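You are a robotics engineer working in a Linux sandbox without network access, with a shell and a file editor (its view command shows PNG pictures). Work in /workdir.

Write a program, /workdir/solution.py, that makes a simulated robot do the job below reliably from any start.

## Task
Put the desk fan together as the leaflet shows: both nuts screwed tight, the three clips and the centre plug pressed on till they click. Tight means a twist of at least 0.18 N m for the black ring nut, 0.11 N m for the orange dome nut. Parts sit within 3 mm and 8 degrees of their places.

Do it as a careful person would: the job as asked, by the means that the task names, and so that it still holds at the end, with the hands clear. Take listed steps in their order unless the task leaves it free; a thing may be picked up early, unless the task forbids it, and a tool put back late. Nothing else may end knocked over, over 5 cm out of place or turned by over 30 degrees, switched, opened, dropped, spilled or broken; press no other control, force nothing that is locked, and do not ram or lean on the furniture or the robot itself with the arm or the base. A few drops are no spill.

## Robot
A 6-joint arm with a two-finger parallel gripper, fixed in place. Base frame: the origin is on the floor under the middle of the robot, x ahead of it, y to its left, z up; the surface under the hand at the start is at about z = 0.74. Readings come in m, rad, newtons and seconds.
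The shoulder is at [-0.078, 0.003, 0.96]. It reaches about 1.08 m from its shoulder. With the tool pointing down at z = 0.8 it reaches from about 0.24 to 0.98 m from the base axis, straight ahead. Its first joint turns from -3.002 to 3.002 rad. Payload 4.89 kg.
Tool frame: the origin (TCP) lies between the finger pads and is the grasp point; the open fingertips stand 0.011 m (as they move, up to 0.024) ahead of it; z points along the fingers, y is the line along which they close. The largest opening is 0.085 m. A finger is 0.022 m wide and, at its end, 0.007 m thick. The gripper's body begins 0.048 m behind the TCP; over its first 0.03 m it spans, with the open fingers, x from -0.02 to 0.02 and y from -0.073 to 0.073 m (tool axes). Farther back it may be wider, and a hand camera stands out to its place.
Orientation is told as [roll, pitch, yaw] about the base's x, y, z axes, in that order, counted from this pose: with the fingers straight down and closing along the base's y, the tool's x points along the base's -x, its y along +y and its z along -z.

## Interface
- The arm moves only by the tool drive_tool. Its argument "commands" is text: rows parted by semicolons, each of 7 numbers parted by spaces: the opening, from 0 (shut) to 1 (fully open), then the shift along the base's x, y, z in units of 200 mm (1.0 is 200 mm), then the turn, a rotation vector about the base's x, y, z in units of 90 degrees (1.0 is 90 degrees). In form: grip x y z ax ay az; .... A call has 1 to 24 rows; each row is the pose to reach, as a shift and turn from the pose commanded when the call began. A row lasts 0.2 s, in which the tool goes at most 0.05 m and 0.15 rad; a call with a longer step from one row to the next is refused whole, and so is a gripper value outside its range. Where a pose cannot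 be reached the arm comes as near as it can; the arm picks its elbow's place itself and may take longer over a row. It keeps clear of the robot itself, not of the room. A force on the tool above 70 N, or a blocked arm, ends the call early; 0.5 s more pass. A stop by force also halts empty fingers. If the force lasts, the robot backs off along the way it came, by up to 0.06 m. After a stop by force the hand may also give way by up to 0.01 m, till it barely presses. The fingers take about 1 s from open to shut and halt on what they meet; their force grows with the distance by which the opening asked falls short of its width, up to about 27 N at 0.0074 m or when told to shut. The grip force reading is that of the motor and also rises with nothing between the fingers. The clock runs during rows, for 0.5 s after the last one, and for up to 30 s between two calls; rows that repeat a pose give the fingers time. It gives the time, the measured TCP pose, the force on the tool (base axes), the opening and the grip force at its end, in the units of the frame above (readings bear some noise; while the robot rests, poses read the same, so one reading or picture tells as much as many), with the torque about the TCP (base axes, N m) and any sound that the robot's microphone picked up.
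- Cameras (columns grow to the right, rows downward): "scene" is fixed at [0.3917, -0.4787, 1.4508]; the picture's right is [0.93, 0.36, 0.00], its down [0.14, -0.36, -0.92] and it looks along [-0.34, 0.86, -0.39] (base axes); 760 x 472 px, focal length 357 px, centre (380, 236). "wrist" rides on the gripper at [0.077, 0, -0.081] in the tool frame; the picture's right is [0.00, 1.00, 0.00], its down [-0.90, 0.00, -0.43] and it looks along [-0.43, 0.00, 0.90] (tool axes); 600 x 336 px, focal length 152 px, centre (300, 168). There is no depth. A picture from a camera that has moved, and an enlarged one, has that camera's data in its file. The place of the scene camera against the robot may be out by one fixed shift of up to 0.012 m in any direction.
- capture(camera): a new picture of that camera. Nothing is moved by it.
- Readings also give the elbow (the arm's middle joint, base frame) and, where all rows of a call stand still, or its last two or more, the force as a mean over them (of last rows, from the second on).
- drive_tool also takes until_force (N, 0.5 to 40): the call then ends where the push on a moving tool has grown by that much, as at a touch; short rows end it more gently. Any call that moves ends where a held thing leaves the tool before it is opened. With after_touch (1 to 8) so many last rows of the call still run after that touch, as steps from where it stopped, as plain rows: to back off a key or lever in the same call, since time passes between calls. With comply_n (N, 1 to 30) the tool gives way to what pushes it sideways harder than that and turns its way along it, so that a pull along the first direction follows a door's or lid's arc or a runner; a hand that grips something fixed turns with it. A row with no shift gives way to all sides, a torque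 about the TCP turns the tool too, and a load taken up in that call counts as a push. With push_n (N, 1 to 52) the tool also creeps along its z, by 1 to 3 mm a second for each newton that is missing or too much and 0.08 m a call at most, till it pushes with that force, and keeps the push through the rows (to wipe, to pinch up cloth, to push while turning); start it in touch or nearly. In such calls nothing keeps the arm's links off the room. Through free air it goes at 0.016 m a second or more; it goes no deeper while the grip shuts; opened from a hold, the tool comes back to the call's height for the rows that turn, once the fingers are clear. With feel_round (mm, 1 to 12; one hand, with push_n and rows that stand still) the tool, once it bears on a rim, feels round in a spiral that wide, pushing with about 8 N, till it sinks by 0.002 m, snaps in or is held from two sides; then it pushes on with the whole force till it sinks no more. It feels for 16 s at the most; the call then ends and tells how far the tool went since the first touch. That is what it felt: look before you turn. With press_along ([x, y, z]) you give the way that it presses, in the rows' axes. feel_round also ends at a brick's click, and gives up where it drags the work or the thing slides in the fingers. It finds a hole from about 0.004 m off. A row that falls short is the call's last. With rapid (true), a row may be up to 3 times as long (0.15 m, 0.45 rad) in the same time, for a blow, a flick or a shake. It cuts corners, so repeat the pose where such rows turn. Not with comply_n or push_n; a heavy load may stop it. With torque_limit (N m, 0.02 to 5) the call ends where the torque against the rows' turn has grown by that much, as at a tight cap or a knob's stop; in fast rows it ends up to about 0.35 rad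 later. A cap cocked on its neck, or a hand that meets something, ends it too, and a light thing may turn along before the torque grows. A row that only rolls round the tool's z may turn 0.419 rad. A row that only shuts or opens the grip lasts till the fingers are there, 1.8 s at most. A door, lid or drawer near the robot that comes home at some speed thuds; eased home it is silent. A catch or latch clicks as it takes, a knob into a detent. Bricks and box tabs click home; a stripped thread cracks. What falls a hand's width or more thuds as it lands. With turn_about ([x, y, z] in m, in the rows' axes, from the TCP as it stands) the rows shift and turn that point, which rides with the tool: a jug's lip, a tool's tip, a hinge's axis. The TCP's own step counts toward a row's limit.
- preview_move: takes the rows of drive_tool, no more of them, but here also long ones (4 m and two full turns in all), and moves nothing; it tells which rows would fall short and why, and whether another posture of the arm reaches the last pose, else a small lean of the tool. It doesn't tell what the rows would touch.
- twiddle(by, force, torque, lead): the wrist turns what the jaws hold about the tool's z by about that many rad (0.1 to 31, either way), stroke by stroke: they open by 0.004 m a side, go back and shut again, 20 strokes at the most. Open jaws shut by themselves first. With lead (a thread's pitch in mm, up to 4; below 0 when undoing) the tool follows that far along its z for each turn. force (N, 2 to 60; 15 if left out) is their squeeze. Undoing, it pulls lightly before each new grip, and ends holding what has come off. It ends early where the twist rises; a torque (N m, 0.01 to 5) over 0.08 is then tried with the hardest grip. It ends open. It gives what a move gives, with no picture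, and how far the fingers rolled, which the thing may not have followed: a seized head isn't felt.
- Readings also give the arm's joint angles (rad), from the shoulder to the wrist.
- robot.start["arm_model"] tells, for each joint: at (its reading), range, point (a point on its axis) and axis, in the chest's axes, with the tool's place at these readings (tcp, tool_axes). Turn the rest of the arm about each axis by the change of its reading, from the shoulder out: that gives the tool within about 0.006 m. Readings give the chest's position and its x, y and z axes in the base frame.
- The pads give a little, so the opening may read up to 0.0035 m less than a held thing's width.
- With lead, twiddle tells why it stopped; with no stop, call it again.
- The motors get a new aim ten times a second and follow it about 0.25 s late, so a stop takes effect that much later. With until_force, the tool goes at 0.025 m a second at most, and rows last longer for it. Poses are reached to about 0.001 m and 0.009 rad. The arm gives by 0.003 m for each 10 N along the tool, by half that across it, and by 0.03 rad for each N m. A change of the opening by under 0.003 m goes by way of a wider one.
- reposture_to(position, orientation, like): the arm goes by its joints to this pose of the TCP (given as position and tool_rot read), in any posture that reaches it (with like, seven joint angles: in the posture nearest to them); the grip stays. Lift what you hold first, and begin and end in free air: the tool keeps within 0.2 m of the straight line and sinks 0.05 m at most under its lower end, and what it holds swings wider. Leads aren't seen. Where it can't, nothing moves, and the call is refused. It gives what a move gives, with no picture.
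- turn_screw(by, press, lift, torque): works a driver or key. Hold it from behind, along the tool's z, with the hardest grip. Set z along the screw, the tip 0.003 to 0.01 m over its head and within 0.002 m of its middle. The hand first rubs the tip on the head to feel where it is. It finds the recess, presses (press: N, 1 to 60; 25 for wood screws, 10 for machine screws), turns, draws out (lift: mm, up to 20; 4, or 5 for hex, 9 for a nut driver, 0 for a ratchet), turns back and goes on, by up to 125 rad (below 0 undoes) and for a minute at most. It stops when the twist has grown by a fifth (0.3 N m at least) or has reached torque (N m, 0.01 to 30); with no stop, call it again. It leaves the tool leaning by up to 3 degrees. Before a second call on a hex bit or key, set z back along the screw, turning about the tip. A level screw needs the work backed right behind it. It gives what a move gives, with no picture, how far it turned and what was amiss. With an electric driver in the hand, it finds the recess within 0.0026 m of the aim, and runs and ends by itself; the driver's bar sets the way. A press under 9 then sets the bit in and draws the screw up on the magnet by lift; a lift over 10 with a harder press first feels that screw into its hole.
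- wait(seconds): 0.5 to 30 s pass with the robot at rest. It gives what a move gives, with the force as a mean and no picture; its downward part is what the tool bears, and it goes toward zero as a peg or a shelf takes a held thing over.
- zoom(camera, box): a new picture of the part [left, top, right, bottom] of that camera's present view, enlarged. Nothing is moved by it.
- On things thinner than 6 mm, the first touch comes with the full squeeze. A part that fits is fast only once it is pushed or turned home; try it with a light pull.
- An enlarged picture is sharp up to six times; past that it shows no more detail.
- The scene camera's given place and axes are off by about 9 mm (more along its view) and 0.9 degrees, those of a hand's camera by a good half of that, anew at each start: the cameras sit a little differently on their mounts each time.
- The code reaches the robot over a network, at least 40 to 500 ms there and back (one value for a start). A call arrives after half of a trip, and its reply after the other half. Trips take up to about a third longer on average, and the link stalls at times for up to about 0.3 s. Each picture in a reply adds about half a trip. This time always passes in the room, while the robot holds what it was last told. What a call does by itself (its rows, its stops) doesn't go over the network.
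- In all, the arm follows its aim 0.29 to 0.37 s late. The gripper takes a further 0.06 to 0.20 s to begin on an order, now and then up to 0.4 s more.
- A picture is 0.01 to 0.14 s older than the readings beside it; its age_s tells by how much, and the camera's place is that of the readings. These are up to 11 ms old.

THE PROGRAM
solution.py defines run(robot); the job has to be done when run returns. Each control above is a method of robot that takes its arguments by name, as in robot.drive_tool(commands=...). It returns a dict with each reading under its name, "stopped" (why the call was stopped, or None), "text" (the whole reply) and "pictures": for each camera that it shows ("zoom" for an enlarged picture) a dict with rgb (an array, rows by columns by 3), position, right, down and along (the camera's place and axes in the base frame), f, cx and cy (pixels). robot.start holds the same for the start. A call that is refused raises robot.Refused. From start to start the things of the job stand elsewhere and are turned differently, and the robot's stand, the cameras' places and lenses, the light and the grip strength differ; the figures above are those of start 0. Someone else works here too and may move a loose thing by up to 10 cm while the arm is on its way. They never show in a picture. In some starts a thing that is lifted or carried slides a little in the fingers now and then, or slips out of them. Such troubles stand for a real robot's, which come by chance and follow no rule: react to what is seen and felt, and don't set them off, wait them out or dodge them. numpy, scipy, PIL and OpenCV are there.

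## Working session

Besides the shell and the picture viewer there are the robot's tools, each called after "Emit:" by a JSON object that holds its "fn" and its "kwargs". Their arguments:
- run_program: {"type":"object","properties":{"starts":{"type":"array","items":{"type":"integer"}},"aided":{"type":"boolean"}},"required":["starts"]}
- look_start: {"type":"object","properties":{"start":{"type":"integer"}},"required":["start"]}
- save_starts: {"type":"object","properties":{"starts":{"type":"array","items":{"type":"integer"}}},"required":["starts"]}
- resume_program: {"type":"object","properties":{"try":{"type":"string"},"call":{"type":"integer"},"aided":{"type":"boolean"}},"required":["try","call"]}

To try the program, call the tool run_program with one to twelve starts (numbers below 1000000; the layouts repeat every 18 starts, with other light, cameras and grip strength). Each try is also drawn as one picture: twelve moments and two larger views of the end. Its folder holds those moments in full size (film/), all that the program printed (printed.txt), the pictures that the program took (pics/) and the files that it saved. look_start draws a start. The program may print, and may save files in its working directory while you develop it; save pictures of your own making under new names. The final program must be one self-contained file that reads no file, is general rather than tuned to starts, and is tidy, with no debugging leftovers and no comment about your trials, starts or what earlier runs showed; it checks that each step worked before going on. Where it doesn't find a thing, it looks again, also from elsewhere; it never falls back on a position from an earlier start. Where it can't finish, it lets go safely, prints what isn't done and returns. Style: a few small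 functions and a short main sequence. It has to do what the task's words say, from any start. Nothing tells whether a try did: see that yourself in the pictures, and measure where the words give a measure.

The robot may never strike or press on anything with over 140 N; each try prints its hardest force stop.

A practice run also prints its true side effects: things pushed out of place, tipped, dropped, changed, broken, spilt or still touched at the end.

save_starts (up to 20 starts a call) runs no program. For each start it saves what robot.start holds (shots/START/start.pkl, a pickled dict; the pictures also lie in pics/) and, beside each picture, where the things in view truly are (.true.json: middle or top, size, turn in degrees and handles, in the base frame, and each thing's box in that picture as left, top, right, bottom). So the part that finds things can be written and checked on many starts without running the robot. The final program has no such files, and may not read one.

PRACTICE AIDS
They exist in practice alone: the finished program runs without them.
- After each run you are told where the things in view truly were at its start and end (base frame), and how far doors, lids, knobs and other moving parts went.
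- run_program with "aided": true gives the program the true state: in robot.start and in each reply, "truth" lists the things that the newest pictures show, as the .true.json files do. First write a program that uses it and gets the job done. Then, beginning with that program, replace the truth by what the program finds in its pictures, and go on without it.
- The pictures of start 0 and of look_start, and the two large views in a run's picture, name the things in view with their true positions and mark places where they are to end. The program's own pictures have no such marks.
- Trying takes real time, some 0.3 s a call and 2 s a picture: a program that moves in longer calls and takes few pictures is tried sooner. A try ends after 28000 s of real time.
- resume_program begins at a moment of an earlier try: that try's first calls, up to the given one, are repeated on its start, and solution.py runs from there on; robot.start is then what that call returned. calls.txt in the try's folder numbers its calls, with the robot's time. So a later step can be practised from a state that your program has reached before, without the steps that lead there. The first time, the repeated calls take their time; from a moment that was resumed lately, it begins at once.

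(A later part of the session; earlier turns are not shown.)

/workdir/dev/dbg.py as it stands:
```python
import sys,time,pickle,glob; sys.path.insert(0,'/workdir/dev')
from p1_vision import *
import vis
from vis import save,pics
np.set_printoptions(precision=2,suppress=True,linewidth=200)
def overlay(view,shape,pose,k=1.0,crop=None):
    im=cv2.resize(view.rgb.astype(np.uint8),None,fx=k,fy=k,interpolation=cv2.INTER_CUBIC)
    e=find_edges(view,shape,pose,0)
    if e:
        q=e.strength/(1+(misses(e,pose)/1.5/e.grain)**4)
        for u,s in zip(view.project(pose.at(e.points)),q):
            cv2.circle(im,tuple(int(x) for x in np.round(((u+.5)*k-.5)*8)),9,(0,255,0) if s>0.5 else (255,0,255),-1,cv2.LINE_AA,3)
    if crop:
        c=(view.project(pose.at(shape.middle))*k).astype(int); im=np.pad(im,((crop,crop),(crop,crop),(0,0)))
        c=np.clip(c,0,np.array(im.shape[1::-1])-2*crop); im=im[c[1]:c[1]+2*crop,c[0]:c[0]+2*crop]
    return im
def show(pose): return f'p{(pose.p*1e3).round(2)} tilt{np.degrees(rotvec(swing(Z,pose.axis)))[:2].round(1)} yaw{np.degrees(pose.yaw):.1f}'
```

```bash
cd /workdir/dev; sed -n 290,402p p4_job.py; cat p2_arm.py
```

```text
def hub_grasps(part):
    """Grasps on the short end of an overturned rotor's hub, between the blades, leaning so as to turn it over."""
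    for way in rad(np.arange(6, 360, 72)):
        place = part @ upright(0 * Z, way) @ Pose(0 * Z, rot((np.pi - CAMERA_DOWN) * Y) @ DOWN)
        yield 0, place @ upright([-3 * MM, 0, 4.5 * MM - fingertip(PARTS["rotor"].width)])


def waist_grasps(name, part):
    """Grasps across a round part. One that leans far from its axis means setting it down and taking it anew."""
    spec, level = PARTS[name], unit(np.cross(Z, part.axis + 1e-6 * X))
    part = Pose(part.at(spec.waist * Z), np.array([np.cross(level, part.axis), level, part.axis]).T)
    for lean in rad([0, 8, -8, 16, -16, 24, -24, 35, 48, 60, 70, 78, 90, -90, 105, -105, 120, 135, 152, 165, 180]):
        direct = fit_to_mount(name, lean)
        cost = 2 * abs(lean) if direct else 2.5 + 4 * max(lean - CAMERA_UP - 0.3, 0) + 6 * (lean < -CAMERA_DOWN)
        liked = 3 if name == "clip" or not direct else 0
        for roll in rad(np.arange(0, 360, 10)):
            place = part @ Pose(0 * Z, rot(roll * Z) @ rot(lean * Y) @ DOWN)
            slant, uneven = between(-place.axis, Z), abs(place.R[2, 1])
            if slant < CAMERA_UP + 0.05 and uneven < 0.4:
                for aside in (liked, 6.5, -3.5, -6.5):
                    for bite, extra in ((BITE, 0), (1.5 * MM, 0.7)):
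                        yield (cost + slant ** 2 + uneven + extra + 0.15 * abs(aside - liked),
                               place @ upright([aside * MM, 0, bite - fingertip(spec.width)]))


def before(grasp):
    """Where the hand waits before a grasp."""
    return grasp @ upright(-(0.028 + 0.06 * between(-grasp.axis, Z) ** 2) * Z)


def plan_grasp(bench, name, part, failed):
    """The best grasp that has room and is unlike those that failed, the opening to go in with, and the part's width."""
    blocks, overturned = bench.fixed() + bench.loose(name, part.p), name in HUBS and part.axis[2] < 0
    if name == "back guard" or name == "front guard" and overturned:
        grasps, width = rim_grasps(part), RIM
    else:
        grasps, width = hub_grasps(part) if overturned else waist_grasps(name, part), PARTS[name].width
    options = [(cost + 0.15 * abs(posture(tool)[1]) + extra, (tool, width + play, width)) for cost, tool in grasps
               if reachable(tool) for play, extra in ((0.012, 0), (0.007, 0.3))]

    def penalty(option):
        tool, balls = option[0], np.r_[gripper_balls(option[1]), gripper_balls(width)[:16]]
        way_in = [in_reach(before(tool).shifted(rise * Z)) for rise in (0, 0.04, 0.08)]
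        likeness = [np.linalg.norm(rotvec(tool.R @ old.R.T)) for old in failed if np.linalg.norm(old.p - tool.p) < 0.03]
        return (6 * crowding(room(blocks, [tool], balls), 0.009) + 6 * crowding(room(blocks, way_in, balls), 0.006)
                + 3 * crowding(room(bench.floor(), [tool], balls), 0.003)
                + 6 * crowding(arm_room(blocks + bench.floor(), [tool] + way_in), 0.02)
                + sum(3 * crowding(angle, 0.8) for angle in likeness))

    return cheapest(options, penalty)


def is_holding(arm):
    return arm.width > 0.3 * arm.span


def check_grip(arm, fresh=False):
    """Measures how the part sits in the fingers now; tells whether it is still there.

    One picture tells little of a small part's distance, so it counts as unmoved unless the picture says otherwise.
    """
    name, shape = arm.held, SHAPES[arm.held]
    if abs(arm.width - arm.span) > min(0.005, 0.7 * arm.span):
        return False
    view = look_at(arm, name, (arm.pose @ arm.grip).at(shape.middle), 0.022)
    guess, axes = view.tool @ arm.grip, view.tool.R
    if arm.span > RIM:
        guess = guess.shifted(-arm.grip.at(PARTS[name].waist * Z)[1] * axes[:, 1])
    slides = [guess.shifted(axes @ [x, 0, z] * MM) for x in (0, -5, 5) for z in (0, -5, 5)]
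    if shape.symmetry:
        slides += [guess.turned(rot(turn * Z), view.tool.p) for turn in (-0.1, 0.1)]
        found = fit([view], shape, slides, spread_of(8, 8), 0.006)
    else:
        swivel = 10 if shape.radius > shape.height else 0.3
        found = fit([view], shape, slides, spread_of((5, 0.2, 5), (0.5, swivel, 1), axes), 0.003)
        unmoved = spread_of((0.3 if fresh else 0.03, 0.2, 0.01), (0.5, 0.15, 1), axes)
        steady = fit([view], shape, [guess], unmoved, 0.001)
        found = steady if steady.score > min(0.5, 0.8 * found.score) else found
    if found.score > 0.3:
        arm.grip = view.tool.inverse() @ found.pose
    return found.score > 0.3


def let_go(arm, retreat=0.026):
    """Opens a little and draws back."""
    arm.held = None
    arm.fingers(arm.span + 0.012)
    arm.move(in_reach((arm.pose @ upright(-retreat * Z)).shifted(0.012 * Z)), step=0.015)


def pick(arm, bench, name, part, views, failed):
    """Takes a part that was found in these pictures; tells whether it is in the fingers."""
    shape, waist = SHAPES[name], PARTS[name].waist * Z
    grasp, opening, arm.span = plan_grasp(bench, name, part, failed)
    arm.set_opening(opening)
    travel(arm, bench, in_reach(before(grasp)))
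    found = fit(views + [look_at(arm, name, part.at(shape.middle))], shape, [part], spread_of(2, 3), 0.002)
    if found.score < 0.25:
        return False
    grasp = grasp.shifted(found.pose.at(waist) - part.at(waist))
    if not arm.probe(grasp, 3, 3 * MM):
        arm.settle(grasp, fingertip(opening) * Z[None], 1.1 * MM)
    arm.held, arm.grip = name, arm.pose.inverse() @ levelled(name, found.pose)
    if np.linalg.norm(arm.pose.p - grasp.p) < 0.003:
        arm.fingers(0)
        arm.grip = arm.pose.inverse() @ levelled(name, found.pose)
        height = bench.fan.local(part.p)[2]
        rise = max(0.004, bench.top() + 0.004 - height) if height > -0.03 else 0.004  # Off the fan it goes straight up.
        if check_grip(arm, fresh=True) and not arm.probe(arm.pose.shifted(rise * Z), 3):
            arm.move(in_reach(before(arm.pose)), step=0.01)
            if is_holding(arm):

# ---------------------------------------------------------------- the arm

SHOULDER = np.array([0.06, 0.0, 0.96])


def azimuth(point):
    """The angle of the first joint that puts the wrist over a point."""
    away = (point - SHOULDER)[:2]
    return bearing(away) - np.arcsin(0.134 / max(0.2, np.linalg.norm(away)))


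def posture(tool):
    """How far the arm is stretched, how its last joint stands, and where the housings at the forearm's end are."""
    wrist = tool.at(-0.242 * Z)
    across = heading(azimuth(wrist) + np.pi / 2)
    out = unit(np.cross(tool.axis, across))
    housing = wrist - 0.1 * out
    stretch = np.linalg.norm(np.cross(housing - SHOULDER, across))
    return stretch, np.arctan2(tool.R[:, 1] @ out, -tool.R[:, 0] @ out), [housing, housing - 0.13 * across]


def is_cramped(tool):
    """Whether the arm would be folded so tightly, or its elbow lean so far back, that it meets the robot's body."""
    stretch, _, housings = posture(tool)
    rise = (housings[0] - SHOULDER)[2]
    return stretch < 0.21 or np.hypot(np.sqrt(stretch ** 2 - rise ** 2) + 0.045, rise - 0.423) < 0.392


def reachable(tool):
    stretch, roll, _ = posture(tool)
    return stretch < 0.8 and abs(roll) < 2.9 and not is_cramped(tool)


def in_reach(tool):
    """The pose, moved toward the robot or away from it till the arm can take it."""
    while posture(tool)[0] > 0.805:
        tool = tool.shifted(0.005 * unit(SHOULDER - tool.at(-0.242 * Z)))
    while is_cramped(tool):
        tool = tool.shifted(0.005 * heading(azimuth(tool.at(-0.242 * Z))))
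    return tool


def hand(position, yaw, lean=np.zeros(3)):
    """A tool pose with the fingers down, then tipped by the rotation vector lean. The camera is opposite the yaw."""
    return Pose(np.asarray(position, float), rot(lean) @ rot(yaw * Z) @ DOWN)


def coordinates(tool):
    """Position, lean and yaw of a tool pose, such that blending them keeps the last joint in its range."""
    lean, near = swing(Z, -tool.axis), azimuth(tool.at(-0.242 * Z)) - posture(tool)[1]
    return np.r_[tool.p, rotvec(lean)[:2], near + wrap(bearing((lean.T @ tool.R @ DOWN)[:, 0]) - near)]


def path(stations, step=0.045, turn=0.14):
    """Tool poses from the first station through the others, at most step metres and turn radians apart."""
    stations, poses = [coordinates(station) for station in stations], []
    for here, there in zip(stations, stations[1:]):
        shift, lean, yaw = map(np.linalg.norm, np.split(there - here, [3, 5]))
        count = int(max(shift / step, (lean + yaw) / turn)) + 1
        poses += [hand(c[:3], c[5], np.r_[c[3:5], 0]) for c in np.linspace(here, there, count + 1)[1:]]
    return poses


def gripper_balls(width):
    """Centres in the tool frame, and radii, of balls that outline the fingers, gripper, camera and wrist."""
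    tip, balls = fingertip(width), []
    for back, half, outward in ((0, 11, (0, 7)), (9, 11, (9,)), (19, 11, (14,)), (33, 13, (19,)), (46, 19, (30,))):
        balls += [(x * MM, side * (width / 2 + y * MM), tip - back * MM, 0)
                  for x in np.linspace(-half, half, 4) for y in outward for side in (1, -1)]
    balls += [(x, y, z, 0.012) for x in (-0.009, 0.009) for y in (-0.058, -0.03, 0.03, 0.058) for z in (-0.056, -0.075)]
    balls += [(0, 0, -z, radius) for z, radius in ((0.095, 0.04), (0.13, 0.042), (0.18, 0.045), (0.242, 0.06))]
    balls += [(0.08, y, -0.088, 0.024) for y in (-0.012, 0.012)]
    return np.array(balls)


class Arm:
    """Motion and pictures. Moves count from the measured pose, which takes out the arm's small errors."""

    def __init__(self, robot):
        self.robot, self.opening, self.mount = robot, 1.0, np.zeros(6)
        self.held, self.grip, self.span = None, None, 0.0  # the held part, its pose in the tool frame, its width
        self.clicks = 0
        self.note(robot.start)

    def note(self, reply):
        self.pose = Pose(np.array(reply["position"]), Rotation.from_euler("xyz", reply["tool_rot"]).as_matrix() @ DOWN)
        self.width, self.stopped, self.text = reply["gripper_width"], reply["stopped"], reply["text"]
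        heard = "".join(line for line in self.text.splitlines() if line.startswith("heard"))
        self.clicks += heard.count("snap") - heard.count("pop")

    def rows(self, poses, **options):
        for first in range(0, len(poses), 24):
            origin = poses[first - 1] if first else self.pose
            rows = [np.r_[self.opening, (pose.p - origin.p) / 0.2, rotvec(pose.R @ origin.R.T) / (np.pi / 2)]
                    for pose in poses[first:first + 24]]
            commands = "; ".join(" ".join(f"{x:.6f}" for x in row) for row in rows)
            self.note(self.robot.drive_tool(commands=commands, **options))
            if self.stopped:
                break

    def move(self, *goals, step=0.045, turn=0.14):
        self.rows(path([self.pose, *goals, goals[-1]], step, turn))

    def probe(self, goal, force, step=2 * MM):
        """Goes slowly toward the goal; tells whether a push of that force stopped it."""
        self.rows(path([self.pose, goal], step), until_force=force)
        return bool(self.stopped)

    def settle(self, goal, points, tolerance):
        """Corrects the pose till these points of the tool frame are where the goal puts them."""
        for _ in range(4):
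            errors = goal.at(points) - self.pose.at(points)
            if np.linalg.norm(errors * [1, 1, 0.3], axis=1).max() < tolerance:
                break
            turned = self.pose.turned(rot(0.7 * rotvec(goal.R @ self.pose.R.T)), self.pose.at(points).mean(0))
            self.rows(path([self.pose, turned.shifted(0.7 * errors.mean(0))]))

    def roll(self, angle, advance=0.0, **options):
        """Turns the tool about its own axis."""
        shares = np.linspace(0, 1, int(abs(angle) / 0.4) + 2)[1:]
        self.rows([self.pose @ upright(share * advance * Z, share * angle) for share in shares], **options)

    def set_opening(self, width):
        self.opening = np.interp(width, [0, 0.0165, 0.0431, 0.0852], [0, 0.2, 0.5, 1])

    def fingers(self, width):
        self.set_opening(width)
        self.rows([self.pose])

    def look(self, point=None, size=None):
        """A picture of the wrist camera: all it sees, or enlarged on a thing of this size at this point."""
        if point is None:
            picture = self.robot.capture(camera="wrist")["pictures"]["wrist"]
        else:
            q = (self.pose @ CAMERA).local(point)
            half = np.clip(76 * size / q[2], 28, 167) * np.array([600 / 336, 1])
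            middle = np.clip([300, 168] + 152 * q[:2] / q[2], half, [600, 336] - half)
            box = [float(x) for x in np.r_[middle - half, middle + half]]
            picture = self.robot.zoom(camera="wrist", box=box)["pictures"]["zoom"]
        return View(picture, self.mount, self.width)
```

```bash
cd /workdir/dev; cat p1_vision.py; cat /tmp/b.py
```

```text
"""Puts the desk fan together: back guard, ring nut, rotor, dome nut, front guard, three clips, centre plug.

Every part is found by fitting its known shape to the edges in pictures of the wrist camera: where it lies,
in the fingers, and again on the fan, to check the step. Lengths are in metres, shapes in millimetres.
"""
from collections import namedtuple
from itertools import product

import cv2
import numpy as np
from scipy.optimize import least_squares
from scipy.spatial.transform import Rotation

MM = 1e-3
X, Y, Z = np.eye(3)
SIDES = np.array([X, Y, -X, -Y])
rad = np.radians

# ---------------------------------------------------------------- geometry


def rot(vector):
    return cv2.Rodrigues(np.asarray(vector, float))[0]


def rotvec(matrix):
    return Rotation.from_matrix(matrix).as_rotvec()


def unit(v):
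    return v / np.maximum(np.linalg.norm(v, axis=-1, keepdims=True), 1e-12)


def wrap(angle, period=2 * np.pi):
    return (angle + period / 2) % period - period / 2


def heading(angle):
    return np.stack([np.cos(angle), np.sin(angle), 0 * angle], -1)


def bearing(v):
    return np.arctan2(v[1], v[0])


def between(a, b):
    return np.arccos(np.clip(a @ b, -1, 1))


def swing(a, b):
    """The shortest rotation that takes direction a to direction b."""
    normal = np.cross(a, b)
    return rot(between(a, b) * unit(normal if np.linalg.norm(normal) > 1e-9 else np.cross(a, X + 0.3 * Y)))


class Pose(namedtuple("Pose", "p R")):
    """A position and a rotation. A part has its origin in the middle of its underside and its axis along z."""

    def __matmul__(self, other):
        return Pose(self.p + self.R @ other.p, self.R @ other.R)

    def inverse(self):
        return Pose(-self.p @ self.R, self.R.T)

    def at(self, points):
        return self.p + points @ self.R.T

    def local(self, points):
        return (points - self.p) @ self.R

    def shifted(self, shift):
        return Pose(self.p + shift, self.R)

    def turned(self, turn, pivot):
        return Pose(pivot + turn @ (self.p - pivot), turn @ self.R)

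    @property
    def axis(self):
        return self.R[:, 2]

    @property
    def yaw(self):
        return bearing((swing(self.axis, Z) @ self.R)[:, 0])


def upright(position, yaw=0.0):
    return Pose(np.asarray(position, float), rot(yaw * Z))


# ---------------------------------------------------------------- the shapes of the parts


def outline(corners, step, closed=True, facing=Z):
    """Points, tangents and outward directions along a polygon that has the material on its left."""
    corners = np.asarray(corners, float)
    points, tangents = [], []
    for a, b in zip(corners if closed else corners[:-1], np.roll(corners, -1, 0)):
        count = max(1, round(np.linalg.norm(b - a) / step))
        points += [a + (b - a) * (i + 0.5) / count for i in range(count)]
        tangents += [unit(b - a)] * count
    return np.stack([np.array(points) * MM, tangents, np.cross(tangents, facing)])


def circle(radius, z, count, x=0.0, span=(0, 360)):
    """Like outline, for a circle; a falling span makes it the edge of a hole."""
    e = heading(rad(span[0] + (span[1] - span[0]) * (np.arange(count) + 0.5) / count))
    sense = np.sign(span[1] - span[0])
    return np.stack([(radius * e + [x, 0, z]) * MM, sense * np.cross(Z, e), sense * e])


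def repeated(curves, times):
    return [curve @ rot(2 * np.pi * k / times * Z).T for curve in curves for k in range(times)]


class Shape:
    """Turned solids, each a profile of (radius, height, is a sharp corner), further outlines, and creases in its ends.

    The edges that tell a part from its lookalikes, or from itself overturned, are drawn with many points.
    """

    def __init__(self, colour, radius, height, solids=(), curves=(), creases=(), symmetry=0, step=2.0):
        self.colour, self.symmetry, self.step = colour, symmetry, step * MM
        self.radius, self.height, self.middle = radius * MM, height * MM, height * MM / 2 * Z
        self.solids = [np.array(solid, float) * [MM, MM, 1] for solid in solids]
        self.curves, self.creases = curves, creases
        self.section = np.zeros((4 * 90, 4 * 110), np.uint8)
        for solid in solids:
            cv2.fillPoly(self.section, [np.round(4 * np.array(solid)[:, :2]).astype(np.int32) + [0, 4]], 1)
        self.section = cv2.erode(self.section, np.ones((3, 3), np.uint8))

    def holds(self, points):
        column = np.minimum(np.hypot(points[..., 0], points[..., 1]) * 4000 + 0.5, self.section.shape[1] - 1)
        row = np.clip(points[..., 2] * 4000 + 4.5, 0, self.section.shape[0] - 1)
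        return self.section[row.astype(int), column.astype(int)] > 0

    def turned_edges(self, solid, eye):
        """The corners and side lines of one solid that show from the eye; yields (curve, is silhouette)."""
        side = np.roll(solid[:, :2], -1, 0) - solid[:, :2]
        normal = unit(side[:, ::-1] * [1, -1])
        for i, (r, z, sharp) in enumerate(solid):
            if r == 0:
                continue
            e = heading(np.linspace(0, 2 * np.pi, max(16, int(2 * np.pi * r / self.step)), endpoint=False))
            before, after = (n[0] * (e @ eye - r) + n[1] * (eye[2] - z) > 0 for n in normal[[i - 1, i]])
            out = normal[i - 1] + normal[i]
            corner = np.stack([r * e + z * Z, e[:, [1, 0, 2]] * [-1, 1, 0], out[0] * e + out[1] * Z])
            if side[i - 1] @ normal[i] < 0 or side[i] @ normal[i - 1] < 0:
                yield corner[:, before != after], True
            if sharp:
                yield corner[:, before & after], False
            count = int(np.linalg.norm(side[i]) / self.step + 0.4)
            cosine = (r - normal[i, 1] * (eye[2] - z) / max(normal[i, 0], 1e-6)) / (np.hypot(*eye[:2]) + 1e-9)
            if normal[i, 0] > 0.2 and count and abs(cosine) < 1:
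                for e in heading(bearing(eye) + np.arccos(cosine) * np.array([1, -1])):
                    along = side[i, 0] * e + side[i, 1] * Z
                    points = r * e + z * Z + np.outer((np.arange(count) + 0.5) / count, along)
                    yield np.stack(np.broadcast_arrays(points, unit(along), normal[i, 0] * e + normal[i, 1] * Z)), True

    def edges(self, eye):
        """Points, tangents, outward directions and silhouette flags of all that the part does not hide itself."""
        found = [edge for solid in self.solids for edge in self.turned_edges(solid, eye)]
        found += [(curve, True) for curve in self.curves]
        found += [(c, False) for c in self.creases if (c[0, 0, 2] > self.middle[2]) == (eye[2] > c[0, 0, 2])]
        curve = np.concatenate([c for c, _ in found], 1)
        silhouette = np.concatenate([np.full(c.shape[1], flag) for c, flag in found])
        march = np.arange(1.0, min(2200 * self.radius, 80), 1.5)[:, None, None] * MM
        seen = ~self.holds(curve[0] + march * unit(eye - curve[0])).any(0)
        return (*curve[:, seen], silhouette[seen])


SLOT = [(31, 3.1, 3), (37, 3.1, 3), (38.5, 1.6, 3), (38.5, -1.6, 3), (37, -3.1, 3), (31, -3.1, 3), (29.5, -1.6, 3),
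        (29.5, 1.6, 3)]
BLADE = [(19, -11.5, 4), (28, -16.3, 4.2), (41.3, -21.3, 3.5), (54.4, -23.1, 4.5), (65.1, -6.8, 7.1), (69.5, 6.1, 10.3),
         (63.4, 21.7, 13), (49.2, 30.9, 18.6), (41.9, 20.2, 17), (31.4, 11.6, 17.2), (21.7, 7.2, 17.1)]
FLUTES = 14
TAB = [(87, -8.1, 40), (104.5, -8.1, 40), (104.5, 8.1, 40), (87, 8.1, 40)]
SHAPES = {
    "motor": Shape("teal", 41, 0, symmetry=1, step=3, solids=[
        [(0, -30, 0), (41, -30, 0), (41, 0, 0), (0, 0, 0)]], curves=[
        outline([(50, -13, -13), (95, -13, -13)], 3, False), outline([(95, 13, -13), (50, 13, -13)], 3, False)]),
    "boss": Shape("white", 14, 24, step=1.2, solids=[
        [(0, 0, 0), (13.9, 0, 0), (13.9, 12.2, 0), (12.8, 14.4, 0), (0, 14.4, 0)]]),
    "board": Shape("orange", 440, 0, curves=[
        outline([(-125, -440, -62), (195, -440, -62), (195, 440, -62), (-125, 440, -62)], 20)]),
    "back guard": Shape("white", 85.5, 40, symmetry=3, step=7, solids=[
        [(14.65, 0, 0), (42, 0, 0), (42, 3, 1), (14.65, 3, 1)],
        [(82.3, 28, 0), (85.4, 28, 0), (85.4, 40, 1), (82.3, 40, 1)]],
        curves=[circle(14.65, 3, 16, span=(360, 0))] + repeated([outline(SLOT, 2), outline(TAB, 3, False)], 3)),
    "front guard": Shape("white", 85.5, 44, symmetry=3, step=7, solids=[
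        [(82.4, 0, 0), (85.5, 0, 0), (85.5, 10, 0), (82.4, 10, 0)],
        [(0, 33, 0), (21.4, 33, 0), (21.4, 43.1, 0), (0, 43.1, 0)]],
        curves=[circle(21.4, 43.1, 120), circle(5.2, 42.5, 40, span=(360, 0))]
        + repeated([circle(8, 4, 12, 96.5, (-130, 130)), circle(3.6, 4, 8, 96.5, (360, 0))], 3)),
    "rotor": Shape("blue", 69, 26, symmetry=5, curves=repeated([outline(BLADE, 6, False, unit(Z - 0.5 * Y))], 5),
                   creases=[circle(r, z, count) for z in (0.3, 25.7) for r, count in ((18.9, 60), (4.25, 24))]),
    "ring nut": Shape("black", 23, 14, step=3, solids=[
        [(14.45, 0, 1), (22.9, 0.4, 0), (22.7, 12.6, 0), (21.2, 13.8, 0), (14.4, 13.8, 1)]]),
    "dome nut": Shape("orange", 14, 17, step=2, solids=[
        [(0, 12, 0), (4.3, 12, 0), (4.3, 0.8, 1), (5.1, 0, 0), (13.85, 0, 1), (13.7, 11.7, 0), (11.4, 13.8, 0),
         (6, 16.2, 0), (0, 17, 0)]], creases=[circle(4.3, 0.7, 60)]),
    "clip": Shape("teal", 7.2, 16, step=1.2, solids=[
        [(0, 10, 0), (2.9, 10, 0), (2.9, 1.2, 1), (4.2, 0, 0), (7.1, 0, 1), (7.1, 11.4, 1), (7.1, 12.1, 0),
         (6.1, 14.5, 1), (0, 16, 0)]], creases=[circle(2.9, 1.1, 30)]),
    "plug": Shape("teal", 19.5, 22, step=2.5, solids=[
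        [(0, 0, 0), (3.6, 0, 0), (4.8, 2, 0), (4.9, 9.9, 0), (19.4, 9.9, 1), (19.4, 17.8, 1), (12, 21, 0), (0, 22, 0)]],
        creases=[circle(3.5, 0, 60)]),
}

# ---------------------------------------------------------------- pictures

DOWN = np.diag([-1.0, 1.0, -1.0])
CAMERA = Pose(np.array([0.077, 0, -0.0814]), np.array([[0, 1, 0], [-0.9027, 0, -0.4303], [-0.4303, 0, 0.9027]]).T)


def fingertip(width):
    """How far the fingertips stand ahead of the TCP."""
    return np.interp(width, [0.02, 0.043, 0.065, 0.085], [0.0238, 0.0221, 0.018, 0.011])


class View:
    """A picture and its camera. mount corrects how the camera sits; width is the opening of the fingers."""

    def __init__(self, picture, mount, width):
        self.given = Pose(np.array(picture["position"]), np.array([picture[k] for k in ("right", "down", "along")]).T)
        self.tool, self.width = self.given @ CAMERA.inverse(), width
        self.f, self.centre = picture["f"], np.array([picture["cx"], picture["cy"]]) - 0.5
        self.rgb, self.maps = picture["rgb"].astype(np.float32), {}
        self.remount(mount)

    def remount(self, mount):
        self.camera = self.given @ Pose(mount[:3], rot(mount[3:]))

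    def project(self, points):
        q = self.camera.local(points)
        return self.centre + self.f * q[..., :2] / np.maximum(q[..., 2:], 1e-3)

    def shows(self, points, margin=3):
        """Whether points are in the picture and not behind the fingers."""
        u = self.project(points)
        seen = ((u > margin) & (u < np.array(self.rgb.shape[1::-1]) - margin)).all(-1)
        q, eye, tip = self.tool.local(points), self.tool.local(self.camera.p), fingertip(self.width)
        for x in (0.012, 0.0, -0.012):
            share = (x - eye[0]) / np.minimum(q[..., 0] - eye[0], -1e-6)
            gap = np.abs(eye[1] + share * (q[..., 1] - eye[1])) - self.width / 2
            back = tip - eye[2] - share * (q[..., 2] - eye[2])
            finger = (back > -MM) & (gap > 0.3 * MM) & (gap < 0.016) | (back > 0.026) & (gap > 0) | (back > 0.065)
            seen &= ~(finger & (share < 1))
        return seen

    def map(self, colour, blur):
        """How much each pixel has the colour, in units of a clear difference; for None, the picture itself."""
        key = colour, round(2 * np.log2(blur))
        if key not in self.maps:
            r, g, b = np.moveaxis(np.log(cv2.GaussianBlur(self.rgb, (0, 0), 0.6) + 12), 2, 0)
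            image = {
                None: lambda: 14 * np.sqrt(self.rgb + 12),
                "teal": lambda: np.clip(np.minimum(g, b) - r - 2 * np.maximum(b - g - 0.1, 0), 0, 0.35) / 0.15,
                "blue": lambda: np.clip(np.minimum(b - g, 0.6 * (b - r)), 0.03, 0.25) / 0.1,
                "orange": lambda: np.clip(np.minimum(r - g, 0.7 * (r - b)), 0.15, 0.8) / 0.12,
                "white": lambda: np.minimum(np.minimum(r, g), b) / 0.25,
                "black": lambda: -np.maximum(np.maximum(r, g), b) / 0.35}[colour]()
            self.maps[key] = cv2.GaussianBlur(image.astype(np.float32), (0, 0), 2 ** (key[1] / 2))
        return self.maps[key]

    def sample(self, image, pixels):
        pixels = pixels.astype(np.float32)
        return cv2.remap(image, pixels[..., 0], pixels[..., 1], cv2.INTER_LINEAR, borderMode=cv2.BORDER_REPLICATE)


Edges = namedtuple("Edges", "view points normals pixels strength grain contrast")


def find_edges(view, shape, pose, reach):
    """Looks for each edge of a shape within reach of where the pose puts it. No reach means a close look."""
    points, tangents, outward, silhouette = shape.edges(pose.local(view.camera.p))
    keep = view.shows(pose.at(points)) & (silhouette | (not reach))
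    points, tangents, outward, silhouette = points[keep], tangents[keep], outward[keep], silhouette[keep]
    if len(points) < 8:
        return None
    u = view.project(pose.at(points))
    normals = unit((view.project(pose.at(points + 1e-4 * tangents)) - u)[:, ::-1] * [1, -1])
    normals *= np.sign(((view.project(pose.at(points + 1e-4 * outward)) - u) * normals).sum(1))[:, None]
    scale = view.f / view.camera.local(pose.p)[2]
    grain = max(1.0, 0.25 * MM * scale)
    step = max(0.5 * grain, reach * scale / 7)
    offsets = step * np.arange(-10, 11)
    line = u[:, None] + offsets[:, None] * normals[:, None]
    level = view.sample(view.map(shape.colour, max(0.6, 0.6 * step)), line)
    if reach:
        response = np.maximum(level[:, 2:-4] - level[:, 4:-2], 0) * 1.5
    else:
        colours = view.sample(view.map(None, 0.7 * grain), line)
        response = np.linalg.norm(colours[:, 2:-4] - colours[:, 4:-2], axis=2) / 5
        response *= np.where(silhouette[:, None], np.clip(level[:, :-6] - level[:, 6:] + 0.3, 0.05, 1), 1)
    rows, offsets = np.arange(len(u)), offsets[3:-3]
    best = np.argmax((np.sqrt(response) * np.exp(-0.25 * (offsets / offsets[-1]) ** 2))[:, 1:-1], 1) + 1
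    a, b, c = (response[rows, best + k] for k in (-1, 0, 1))
    offset = offsets[best] + step * np.clip(0.5 * (a - c) / np.minimum(a - 2 * b + c, -1e-6), -1, 1)
    strength = np.clip(1.5 * b - 0.4, 0, 1) * (b >= a) * (b >= c)
    drop = np.clip(2 * (level[:, :5].mean(1) - level[:, -5:].mean(1)), 0, 1)
    contrast = drop[silhouette].sum() / (silhouette.sum() + 1)
    return Edges(view, points, normals, u + offset[:, None] * normals, strength, grain, contrast)


def misses(edges, pose):
    return ((edges.view.project(pose.at(edges.points)) - edges.pixels) * edges.normals).sum(1)


def agreement(view, shape, pose):
    """For each visible edge point of a shape, how well the picture shows it there, in the shape's colour."""
    edges = find_edges(view, shape, pose, 0)
    if edges is None:
        return np.zeros(1)
    return min(1, edges.contrast / 0.3) * edges.strength / (1 + (misses(edges, pose) / 1.5 / edges.grain) ** 4)


def refine(views, shape, guess, spread, reaches):
    """Pulls a guessed pose onto the edges. spread is a 6 x 6 covariance: how far it may shift and turn."""
    pose, stiffness = guess, np.linalg.inv(spread)
    for reach in reaches:
        found = [e for e in (find_edges(view, shape, pose, reach) for view in views) if e]
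        for narrowing in (1.0, 0.6, 0.4):
            middle = pose.at(shape.middle)
            hessian = stiffness.copy()
            gradient = stiffness @ np.r_[middle - guess.at(shape.middle), cv2.Rodrigues(pose.R @ guess.R.T)[0][:, 0]]
            for edges in found:
                view, points, miss = edges.view, pose.at(edges.points), misses(edges, pose)
                q = view.camera.local(points)
                pull = np.c_[edges.normals, -(edges.normals * q[:, :2]).sum(1) / q[:, 2]] @ view.camera.R.T
                jacobian = np.c_[pull, np.cross(points - middle, pull)] * view.f / q[:, 2:]
                scale = narrowing * max(2 * edges.grain, 0.6 * reach * view.f / q[:, 2].mean())
                weight = edges.strength / (scale ** 2 + miss ** 2)
                hessian += jacobian.T @ (weight[:, None] * jacobian)
                gradient += jacobian.T @ (weight * miss)
            change = -np.linalg.solve(hessian, gradient)
            pose = pose.turned(rot(change[3:]), middle).shifted(change[:3])
    return pose


Fit = namedtuple("Fit", "score pose")


def score(view, shape, pose):
    """The share of a shape's edges that a picture shows, allowing for a slight error of the camera."""
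    return agreement(view, shape, refine([view], shape, pose, spread_of(0.2, 0.1), (0,))).mean()


def fit(views, shape, guesses, spread, reach):
    """The guess that explains the most edges after refining. Its score is that of the picture that agrees least."""
    poses = [refine(views, shape, guess, spread, (reach, reach / 2, reach / 4, 0, 0)) for guess in guesses]
    best = max(poses, key=lambda pose: sum((agreement(view, shape, pose) - 0.3).sum() for view in views))
    best = refine(views, shape, best, spread, (0, 0))
    return Fit(min(score(view, shape, best) for view in views), best)


def spread_of(shifts, turns, axes=np.eye(3)):
    """A covariance from deviations along (mm) and about (degrees) three axes."""
    frame = np.kron(np.eye(2), axes)
    return frame @ np.diag(np.r_[np.ones(3) * shifts * MM, rad(np.ones(3) * turns)] ** 2) @ frame.T
exec(open('/workdir/dev/dbg2.py').read())
D=pickle.load(open('/workdir/dev/fgroll.pkl','rb'))
def mkv(d):
    v=View.__new__(View); v.__dict__=dict(d); v.given,v.tool,v.camera=Pose(*v.given),Pose(*v.tool),Pose(*v.camera); v.rgb=v.rgb.astype(np.float32); v.maps={}; return v
EY=Shape("white",105,4,curves=repeated([circle(8, 4, 24, 96.5, (-130, 130)), circle(3.6, 4, 16, 96.5, (360, 0))], 3))
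T=np.arange(-60,60,1.)
def scan(v,p):
    out=[]
    for t in T:
        q=p@upright(0*Z,rad(t)); e=find_edges(v,EY,q,0)
        out.append(0 if e is None else ((e.strength/(1+(misses(e,q)/1.5/e.grain)**4))-0.3).sum())
    return np.array(out)
if __name__=='__main__':
  for run,i,d,p,sc in D:
    v=mkv(d); p=Pose(*p); s=scan(v,p); k=s.argmax(); far=np.abs(T-T[k])>4
    if abs(T[k])>1.5 or s[k]-s[far].max()<8: print(run,i,'w%.0f'%(v.width*1e3),'%.2f'%sc,'best',T[k],s[k].round(),'next',T[far][s[far].argmax()],s[far].max().round(),'at0',s[58:63].max().round())
```

```bash
cd /workdir; python3 dev/an.py 024 2>&1 | cut -c1-220 | head -70; cat dev/z_debug.py | head -120
```

```text
024_start102 L12 t872 picks 11: 90 set_down; 636 set_down; 646 clip p[812.7 348.3 746.1] tilt[-86.6 3.4] yaw18.4 put_on False => The fan is put together.
024_start107 L17 t986 picks 13: 92 set_down; 633 clip p[410.2 349.6 740.1] tilt[-0. 0.] yaw1.6 pick False; 633 clip p[410.2 349.6 740.1] tilt[-0. 0.] yaw1.6 put_on False; 692 set_down; 704 clip p[517.3 381.7 755.9] tilt[
024_start77 L5 t995 picks 12: 106 set_down; 156 back guard p[550.9 534.5 751.8] tilt[-0.1 0.1] yaw-152.3 pick False; 156 back guard p[550.9 534.5 751.8] tilt[-0.1 0.1] yaw-152.3 put_on False; 200 back guard p[545.7 539.8
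024_start79 L7 t905 picks 12: 91 set_down; 559 !stopped in row 4: the held thing left the too; 562 front guard p[564.6 620.3 752. ] tilt[ 0.1 -0.1] yaw15.0 pick False; 562 front guard p[564.6 620.3 752. ] tilt[ 0.1 -0.1]
024_start82 L10 t911 picks 12: 92 set_down; 138 set_down; 188 set_down; 243 back guard p[185.4 669.4 751.8] tilt[0. 0.1] yaw169.9 slid [0 1 4 0]; 671 front guard p[568.4 666.5 752.1] tilt[-0.1 0. ] yaw-9.8 slid [-2  0  0
024_start83 L11 t964 picks 10: 107 set_down => The fan is put together.
024_start86 L14 t784 picks 9:  => The fan is put together.
024_start88 L16 t784 picks 9:  => The fan is put together.
024_start92 L2 t859 picks 11: 84 set_down; 118 back guard p[184.9 619.8 751.7] tilt[0.2 0.1] yaw170.1 pick False; 118 back guard p[184.9 619.8 751.7] tilt[0.2 0.1] yaw170.1 put_on False; 118 survey => The fan is put toge
024_start93 L3 t833 picks 11: 84 set_down; 175 ring nut p[517.3 162.4 739.8] tilt[0. 0.] yaw-20.2 pick False; 175 ring nut p[517.3 162.4 739.8] tilt[0. 0.] yaw-20.2 put_on False => The fan is put together.
024_start98 L8 t919 picks 11: 392 set_down; 406 dome nut p[336.5 425.2 756.5] tilt[-89.6 154.9] yaw-119.6 put_on False; 436 set_down; 446 dome nut p[363.1 366.1 752.3] tilt[-74. -50.4] yaw-3.6 put_on False => The fan is 
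024_start99 L9 t2117 picks 23: 91 set_down; 137 set_down; 485 dome nut p[530.9 704.7 751.2] tilt[-0. 0.] yaw-3.4 pick False; 485 dome nut p[530.9 704.7 751.2] tilt[-0. 0.] yaw-3.4 put_on False; 571 !stops so far: 1, the 

# ---------------------------------------------------------------- debugging (dev only)
import pickle, time, functools, traceback
np.set_printoptions(precision=1, suppress=True, linewidth=200)
DBG = dict(n=0, arm=None, log=open('log.txt', 'w', buffering=1), depth=0, t=0)
def show(pose): return f'p{(pose.p*1e3).round(1)} tilt{np.degrees(rotvec(swing(Z,pose.axis)))[:2].round(1)} yaw{np.degrees(pose.yaw):.1f}'
def showt(tool): c=coordinates(tool); return f'p{(c[:3]*1e3).round(1)} lean{np.degrees(c[3:5]).round(0)} yaw{np.degrees(c[5]):.0f}'
def log(*a): print(f"{DBG['t']:5.0f}", ' '*DBG['depth'], *a, file=DBG['log'])
def brief(x):
    if isinstance(x, Fit): return f'{x.score:.2f} {show(x.pose)}'
    if isinstance(x, Pose): return show(x)
    if isinstance(x, (tuple, list)): return '(' + ', '.join(b for b in map(brief, x) if b) + ')'
    if isinstance(x, np.ndarray): return str((x*1e3).round(0)) if x.size < 7 else ''
    if isinstance(x, (str, bool, int, float, np.bool_)): return str(x)[:20]
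    return ''
def traced(name):
    f = globals()[name]
    def g(*a, **k):
        log('>', name, *[b for b in map(brief, a) if b and b != '()'][:2]); DBG['depth'] += 1
        try: r = f(*a, **k)
        finally: DBG['depth'] -= 1
        if name == 'plan_grasp': log('<', name, showt(r[0]), r[1], 'skew %.0f' % np.degrees(skew(r[0].inverse() @ a[2])))
        elif name == 'check_grip': log('<', name, r, 'w', a[0].width, (a[0].grip.p*1e3), 'skew %.1f' % np.degrees(skew(a[0].grip)))
        elif brief(r): log('<', name, brief(r))
        return r
    globals()[name] = g
for _n in 'find_fan calibrate survey seen_by_hub seen_by_colour put_aside locate put_on plan_grasp check_grip let_go pick set_down line_up insert screw press confirm mount clear_around_fan'.split():
    if _n in globals(): traced(_n)
_fit = fit
def fit(views, shape, guesses, spread, reach):
    t = time.process_time(); r = _fit(views, shape, guesses, spread, reach)
    name = next(k for k, v in SHAPES.items() if v is shape)
    log('fit', name, [v.id for v in views], brief(r), np.array([score(v, shape, r.pose) for v in views])*100 if len(views) > 1 else '', '%.1fs' % (time.process_time()-t))
    with open('fits.pkl', 'ab') as f: pickle.dump((name, [v.id for v in views], [tuple(g) for g in guesses], spread, reach, r.score, tuple(r.pose)), f)
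    return r
_look = Arm.look
def look(self, point=None, size=None):
    v = _look(self, point, size); DBG['n'] += 1; v.id = DBG['n']
    d = np.linalg.norm(v.tool.at(.03*Z) - self.pose.at(.03*Z))
    if d > .001: log('moved', v.id, '%.1f' % (d*1e3))
    with open('views.pkl', 'ab') as f: pickle.dump((v.id, point is None, self.mount, 0, self.width, tuple(v.given), v.f), f)
    return v
Arm.look = look
_note = Arm.note
def note(self, reply):
    _note(self, reply); DBG['t'] = reply['t']; DBG['arm'] = self
    known = ('t:','position','tool_rot','wrist_force','torque:','gripper_width','grasp_force','joint','elbow','chest','mean force')
    extra = [l[:130] for l in self.text.split('\n') if l and not l.startswith(known)]
    if extra and reply['t'] > 0: log('!', showt(self.pose), 'w', self.width, ' / '.join(extra).replace('the force on the tool changed by as much as was asked; the commanded pose now lies on the row\'s line, as far alon', 'FORCE'))
Arm.note = note
_update = Bench.update
def update(self, view):
    _update(self, view); DBG['bench'] = self
    log('spots', view.id, *[f"{n[:5]}:" + ','.join('%.1f(%d %d)' % (s.strength, *(s.p[:2]*1e3)) for s in self.spots[n][:self.wanted(n)+(n=='dome nut')]) for n in PARTS if self.wanted(n)])
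Bench.update = update
_run = run
def run(robot):
    try: (globals().get('test') or _run)(robot)
    except Exception: log(traceback.format_exc()); print('CRASH', traceback.format_exc()[-600:])
    log('mount', DBG['arm'].mount*1e3)
```

```bash
cd /workdir; ls runs | tail -14; grep -n "dome" runs/024_start99/log.txt | head -40 | cut -c1-230; cat dev/dbg2.py | head -70
```

```text
023_start87
023_start89
024_start102
024_start107
024_start77
024_start79
024_start82
024_start83
024_start86
024_start88
024_start92
024_start93
024_start98
024_start99
15:   37   spots 12 back :2.2(234 620) ring :1.5(242 440) rotor:1.8(19 422) dome :0.5(279 422),0.5(254 530) front: clip:0.3(52 372) plug:0.4(464 440)
16:   41   spots 13 back :2.2(234 620) ring :2.4(248 439) rotor:1.8(19 422) dome :2.4(531 699),0.6(373 706) front:1.3(671 574) clip:1.7(463 441),1.5(531 516) plug:2.3(626 414)
17:   46   spots 14 back :2.2(239 622) ring :2.4(248 439) rotor:1.8(19 422) dome :2.7(531 704),0.8(474 604) front:2.0(669 597) clip:1.7(529 514),1.4(461 439) plug:2.3(621 407)
18:   51   spots 15 back :2.2(239 622) ring :2.4(248 439) rotor:1.8(19 422) dome :2.7(531 704),0.7(451 632) front:2.0(669 597) clip:2.0(461 442),1.9(526 517),1.3(861 582) plug:2.3(619 414)
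23:   57    spots 16 back :2.2(239 622) ring :2.4(248 439) rotor:1.8(19 422) dome :2.7(531 704),0.7(451 632) front:2.0(669 597) clip:2.2(530 518),2.2(465 443),1.3(861 582) plug:2.3(619 414)
44:  104    spots 21 back :2.2(239 622) ring :2.4(248 439) rotor:1.8(19 422) dome :2.7(531 704),0.7(451 632) front:2.0(669 597) clip:2.3(508 347),2.3(531 517),1.3(861 582) plug:2.3(619 414)
67:  153     spots 26 back :2.8(235 621) ring :2.8(248 443) rotor:1.8(19 422) dome :2.7(531 704),0.7(415 711) front:2.0(669 597) clip:9.0(568 320),2.3(508 347),1.3(861 582) plug:2.3(619 414)
101:  209     spots 35 ring :2.3(243 438) rotor:1.8(19 422) dome :2.7(531 704),0.7(415 711) front:2.0(669 597) clip:9.0(568 320),2.3(508 347),1.3(861 582) plug:2.3(619 414)
161:  382     spots 54 rotor:1.7(23 416) dome :2.7(531 704),0.7(415 711) front:2.0(669 597) clip:9.0(568 320),2.3(508 347),1.3(861 582) plug:2.3(619 414)
196:  437  > mount dome nut
197:  437   > line_up dome nut
199:  440   > put_on dome nut False
200:  440    > locate dome nut False
201:  445     spots 65 dome :2.5(530 703),0.7(451 632) front:2.0(669 597) clip:9.0(568 320),2.3(508 347),1.3(861 582) plug:2.3(619 414)
202:  455     fit dome nut [66, 67] 0.70 p[530.7 704.7 751.3] tilt[0.6 0.6] yaw-0.6 [76.2 70.2] 1.8s
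203:  455     fit dome nut [66, 67] 0.71 p[530.7 704.7 751.4] tilt[-0.   0.6] yaw-1.5 [74.3 70.7] 0.5s
204:  455     fit dome nut [66, 67] 0.71 p[530.7 704.7 751.3] tilt[0.9 1. ] yaw3.0 [75.7 70.9] 1.3s
205:  455     fit dome nut [66, 67] 0.70 p[530.7 704.7 751.9] tilt[0. 0.] yaw-3.4 [78.  70.2] 1.3s
206:  455     fit dome nut [66, 67] 0.69 p[530.7 704.7 751.2] tilt[-0.4  1.5] yaw-3.4 [74.3 68.7] 0.2s
208:  455    > pick dome nut p[530.9 704.7 751.2] tilt[-0.  0.] yaw-3.4
209:  455     > plan_grasp dome nut p[530.9 704.7 751.2] tilt[-0.  0.] yaw-3.4
211:  485     fit dome nut [66, 67, 68] 0.00 p[530.7 704.6 751.2] tilt[-1.   1.8] yaw-3.4 [71.6 70.   0. ] 0.2s
214:  485   > put_on dome nut False
215:  485    > locate dome nut False
216:  489     spots 69 dome :9.0(530 704),2.7(512 625) front:2.0(669 597) clip:9.0(568 320),2.3(508 347),1.3(861 582) plug:2.3(619 414)
217:  499     fit dome nut [70, 71] 0.00 p[529.9 716.8 772.6] tilt[120.6  -0.3] yaw-0.2 [ 0.  50.9] 1.7s
218:  499     fit dome nut [70, 71] 0.02 p[527.5 722.8 762.6] tilt[120.6  -0.4] yaw-0.2 [ 2.5 50.9] 0.5s
219:  499     fit dome nut [70, 71] 0.00 p[528.8 727.8 763.1] tilt[98.1  0.2] yaw0.0 [55.9  0.5] 1.3s
220:  499     fit dome nut [70, 71] 0.00 p[526.3 725.5 765.7] tilt[90.   2.9] yaw1.9 [19.3  0.4] 1.3s
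221:  499     fit dome nut [70, 71] 0.01 p[531.  727.7 763.8] tilt[98.1  0.1] yaw0.2 [50.   0.5] 0.2s
222:  499     spots 72 dome :3.0(508 622),0.9(473 602) front:2.0(669 597) clip:9.0(568 320),2.3(508 347),1.3(861 582) plug:2.3(619 414)
223:  514     spots 73 dome :2.7(513 621),0.9(473 602) front:2.0(669 597) clip:9.0(568 320),2.3(508 347),1.3(861 582) plug:2.3(619 414)
224:  535     fit dome nut [74, 75] 0.69 p[508.2 624.7 751.4] tilt[ 0.5 -1.2] yaw3.2 [75.4 68.7] 1.9s
225:  535     fit dome nut [74, 75] 0.73 p[508.3 624.6 751.5] tilt[-0.3 -1.5] yaw2.0 [81.9 72.7] 0.5s
226:  535     fit dome nut [74, 75] 0.68 p[508.2 624.6 751.4] tilt[-0.4 -1.2] yaw3.0 [78.1 67.9] 1.4s
227:  535     fit dome nut [74, 75] 0.71 p[508.3 624.7 751.9] tilt[-0.  0.] yaw-2.9 [73.3 71.1] 1.4s
228:  535     fit dome nut [74, 75] 0.69 p[508.1 624.7 751.4] tilt[-0.  -1.2] yaw1.4 [75.8 69.5] 0.2s
230:  535    > pick dome nut p[508.  624.7 751.4] tilt[0. 0.] yaw1.4
231:  535     > plan_grasp dome nut p[508.  624.7 751.4] tilt[0. 0.] yaw1.4
235:  571     fit dome nut [74, 75, 76] 0.68 p[508.  624.6 751.5] tilt[0.  0.4] yaw1.1 [73.6 76.4 68. ] 0.2s
import sys,time,pickle,glob; sys.path.insert(0,'/workdir/dev')
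import os
exec(''.join(open('/workdir/dev/'+f).read() for f in ('p1_vision.py','p2_arm.py','p3_bench.py','p4_job.py') if os.path.exists('/workdir/dev/'+f)))
import vis
from vis import save,pics
exec(open('/workdir/dev/dbg.py').read().split('from vis import save,pics')[1])
LAY=pickle.load(open('/workdir/dev/layouts.pkl','rb'))
def short(n): return next((k for k in ('back guard','front guard','rotor','ring nut','dome nut','clip','plug') if k in n),None)
def unp(f):
    out=[]
    with open(f,'rb') as h:
        while True:
            try: out.append(pickle.load(h))
            except EOFError: return out
def rundir(run): return sorted(glob.glob(f'/workdir/runs/{run}*'))[0]
def run_views(run, final_mount=False):
    d=rundir(run); files=sorted(f for f in glob.glob(d+'/pics/*.png') if not os.path.basename(f).startswith('000') and 'scene' not in f)
    recs=unp(d+'/views.pkl'); V={}
    files=files[-len(recs):] if len(files)>len(recs) else files
    for f,(i,wide,mount,bal,width,given,ff) in zip(files,recs):
        V[i]=View(vis.load(f),recs[-1][2] if final_mount else mount,width); V[i].id=i; V[i].wide=wide; V[i].file=f
    return V
def run_fits(run): return [(n,ids,[Pose(*g) for g in gs],sp,reach,sc,Pose(*p)) for n,ids,gs,sp,reach,sc,p in unp(rundir(run)+'/fits.pkl')]
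```

```bash
cd /workdir; awk '$1>=535 && $1<=1300' runs/024_start99/log.txt | grep -E "plan_grasp|!|< pick|calibrate" | cut -c1-250 | head -50; grep "< calibrate\|fit board" runs/024_start99/log.txt
```

```text
  535     > plan_grasp dome nut p[508.  624.7 751.4] tilt[0. 0.] yaw1.4
  535     < plan_grasp p[518.  624.7 778.4] lean[-0. 35.] yaw0 0.035 skew 35
  571     ! p[550.6 620.  857.2] lean[-2. 34.] yaw1 w 0.0472 stops so far: 1, the hardest at 76 N / stopped in row 21: the force on the tool passed its limit at 76 N (the readings are from after the stop); the commanded pose is no
  572     ! p[552.5 619.7 858.1] lean[-2. 34.] yaw1 w 0.0351 stops so far: 1, the hardest at 76 N / stopped in row 2: the force on the tool changed by as much as was asked; the commanded pose now lies on the row's line, as far alo
  573     ! p[552.3 619.3 858.6] lean[-1. 34.] yaw1 w 0.0351 stops so far: 1, the hardest at 76 N
  575     ! p[546.9 626.3 819.4] lean[ 0. 35.] yaw-0 w 0.035 stops so far: 1, the hardest at 76 N
  575    < pick False
  579     ! p[450.7 531.1 961.9] lean[ 0. -0.] yaw-0 w 0.085 stops so far: 1, the hardest at 76 N
  581     ! p[448.7 532.1 957.7] lean[-0. -0.] yaw0 w 0.085 stops so far: 1, the hardest at 76 N
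  586     ! p[449.  532.  955.2] lean[ 0. -0.] yaw-100 w 0.085 stops so far: 1, the hardest at 76 N
  601     ! p[507.6 624.  880.9] lean[0. 0.] yaw-20 w 0.085 stops so far: 1, the hardest at 76 N
  613     ! p[556.  621.1 827.6] lean[-0. 34.] yaw-100 w 0.085 stops so far: 1, the hardest at 76 N
  625     ! p[533.3 603.8 967.1] lean[ 0. 35.] yaw57 w 0.085 stops so far: 1, the hardest at 76 N
  627     ! p[548.  618.3 829.6] lean[-0. 34.] yaw80 w 0.085 stops so far: 1, the hardest at 76 N
  627     > plan_grasp dome nut p[505.6 621.3 751.6] tilt[-0.  0.] yaw12.8
  627     < plan_grasp p[520.3 616.  775.6] lean[21. 56.] yaw-20 0.04 skew 60
  663     ! p[581.9 581.4 822.5] lean[20. 56.] yaw-20 w 0.0397 stops so far: 1, the hardest at 76 N
  664     ! p[581.8 581.4 822.6] lean[20. 56.] yaw-20 w 0.0397 stops so far: 1, the hardest at 76 N
  670     ! p[537.7 604.8 785.8] lean[20. 56.] yaw-20 w 0.0397 stops so far: 1, the hardest at 76 N / stopped in row 24: the force on the tool changed by as much as was asked; the commanded pose now lies on the row's line, as far al
  671     ! p[538.  604.8 786. ] lean[20. 56.] yaw-20 w 0.0397 stops so far: 1, the hardest at 76 N
  673     ! p[578.4 576.5 822.8] lean[21. 56.] yaw-21 w 0.0397 stops so far: 1, the hardest at 76 N
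  673    < pick False
  677     ! p[449.2 534.1 963.6] lean[-0.  0.] yaw-20 w 0.0853 stops so far: 1, the hardest at 76 N
  680     ! p[468.7 601.9 918.7] lean[0. 0.] yaw-20 w 0.0853 stops so far: 1, the hardest at 76 N
  685     ! p[465.1 599.1 922.3] lean[0. 0.] yaw80 w 0.0853 stops so far: 1, the hardest at 76 N
  693     ! p[448.6 533.5 954.9] lean[-0.  0.] yaw80 w 0.0853 stops so far: 1, the hardest at 76 N
  698     ! p[450.3 534.  956.1] lean[-0.  0.] yaw-20 w 0.0853 stops so far: 1, the hardest at 76 N
  717     ! p[551.9 622.4 826. ] lean[-0. 35.] yaw-100 w 0.0853 stops so far: 1, the hardest at 76 N
  724     ! p[554.6 622.2 830.4] lean[-0. 34.] yaw-100 w 0.0853 stops so far: 1, the hardest at 76 N
  737     ! p[534.4 599.2 971.3] lean[-0. 35.] yaw56 w 0.0853 stops so far: 1, the hardest at 76 N
  739     ! p[556.4 619.9 826.8] lean[-0. 34.] yaw80 w 0.0853 stops so far: 1, the hardest at 76 N
  739     > plan_grasp dome nut p[505.7 621.3 751.6] tilt[-0.  0.] yaw-7.6
  739     < plan_grasp p[519.1 613.5 775.5] lean[30. 52.] yaw-30 0.035 skew 60
  775     ! p[588.4 573.  907.2] lean[30. 52.] yaw-30 w 0.0343 stops so far: 1, the hardest at 76 N
  777     ! p[585.8 571.2 822.5] lean[30. 52.] yaw-30 w 0.0343 stops so far: 1, the hardest at 76 N
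  783     ! p[538.1 604.5 784.7] lean[30. 52.] yaw-30 w 0.0343 stops so far: 1, the hardest at 76 N
  784     ! p[536.  606.  784.3] lean[30. 51.] yaw-30 w 0.0343 stops so far: 1, the hardest at 76 N / stopped in row 3: the force on the tool changed by as much as was asked; the commanded pose now lies on the row's line, as far alo
  785     ! p[536.2 605.2 784.4] lean[30. 52.] yaw-30 w 0.0343 stops so far: 1, the hardest at 76 N
  787     ! p[589.  571.5 822.2] lean[30. 52.] yaw-30 w 0.0343 stops so far: 1, the hardest at 76 N
  787    < pick False
  792     ! p[451.3 533.1 964.2] lean[0. 0.] yaw-20 w 0.0854 stops so far: 1, the hardest at 76 N
  795     ! p[466.6 604.  919.1] lean[-0.  0.] yaw-20 w 0.0854 stops so far: 1, the hardest at 76 N
  800     ! p[466.1 603.8 919.5] lean[0. 0.] yaw80 w 0.0854 stops so far: 1, the hardest at 76 N
  808     ! p[450.8 532.8 955.2] lean[-0. -0.] yaw80 w 0.0854 stops so far: 1, the hardest at 76 N
  812     ! p[448.2 530.6 957.7] lean[-0. -0.] yaw-20 w 0.0854 stops so far: 1, the hardest at 76 N
  830     ! p[549.5 620.2 826.6] lean[ 0. 34.] yaw-100 w 0.0854 stops so far: 1, the hardest at 76 N
  839     ! p[557.3 621.4 827.9] lean[ 0. 34.] yaw-100 w 0.0854 stops so far: 1, the hardest at 76 N
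  852     ! p[533.1 604.  972. ] lean[-0. 34.] yaw57 w 0.0854 stops so far: 1, the hardest at 76 N
  854     ! p[555.4 624.  828.5] lean[ 0. 34.] yaw80 w 0.0854 stops so far: 1, the hardest at 76 N
  854     > plan_grasp dome nut p[505.7 621.5 751.8] tilt[-0.  0.] yaw-10.5
   32  < calibrate p[449.9 534.6 813.9] tilt[0. 0.] yaw89.6
   51  fit board [12, 13, 14, 15] 0.80 p[450.  534.5 813.9] tilt[-0.  0.] yaw89.9 [80.2 87.6 92.1 86.7] 0.2s
```

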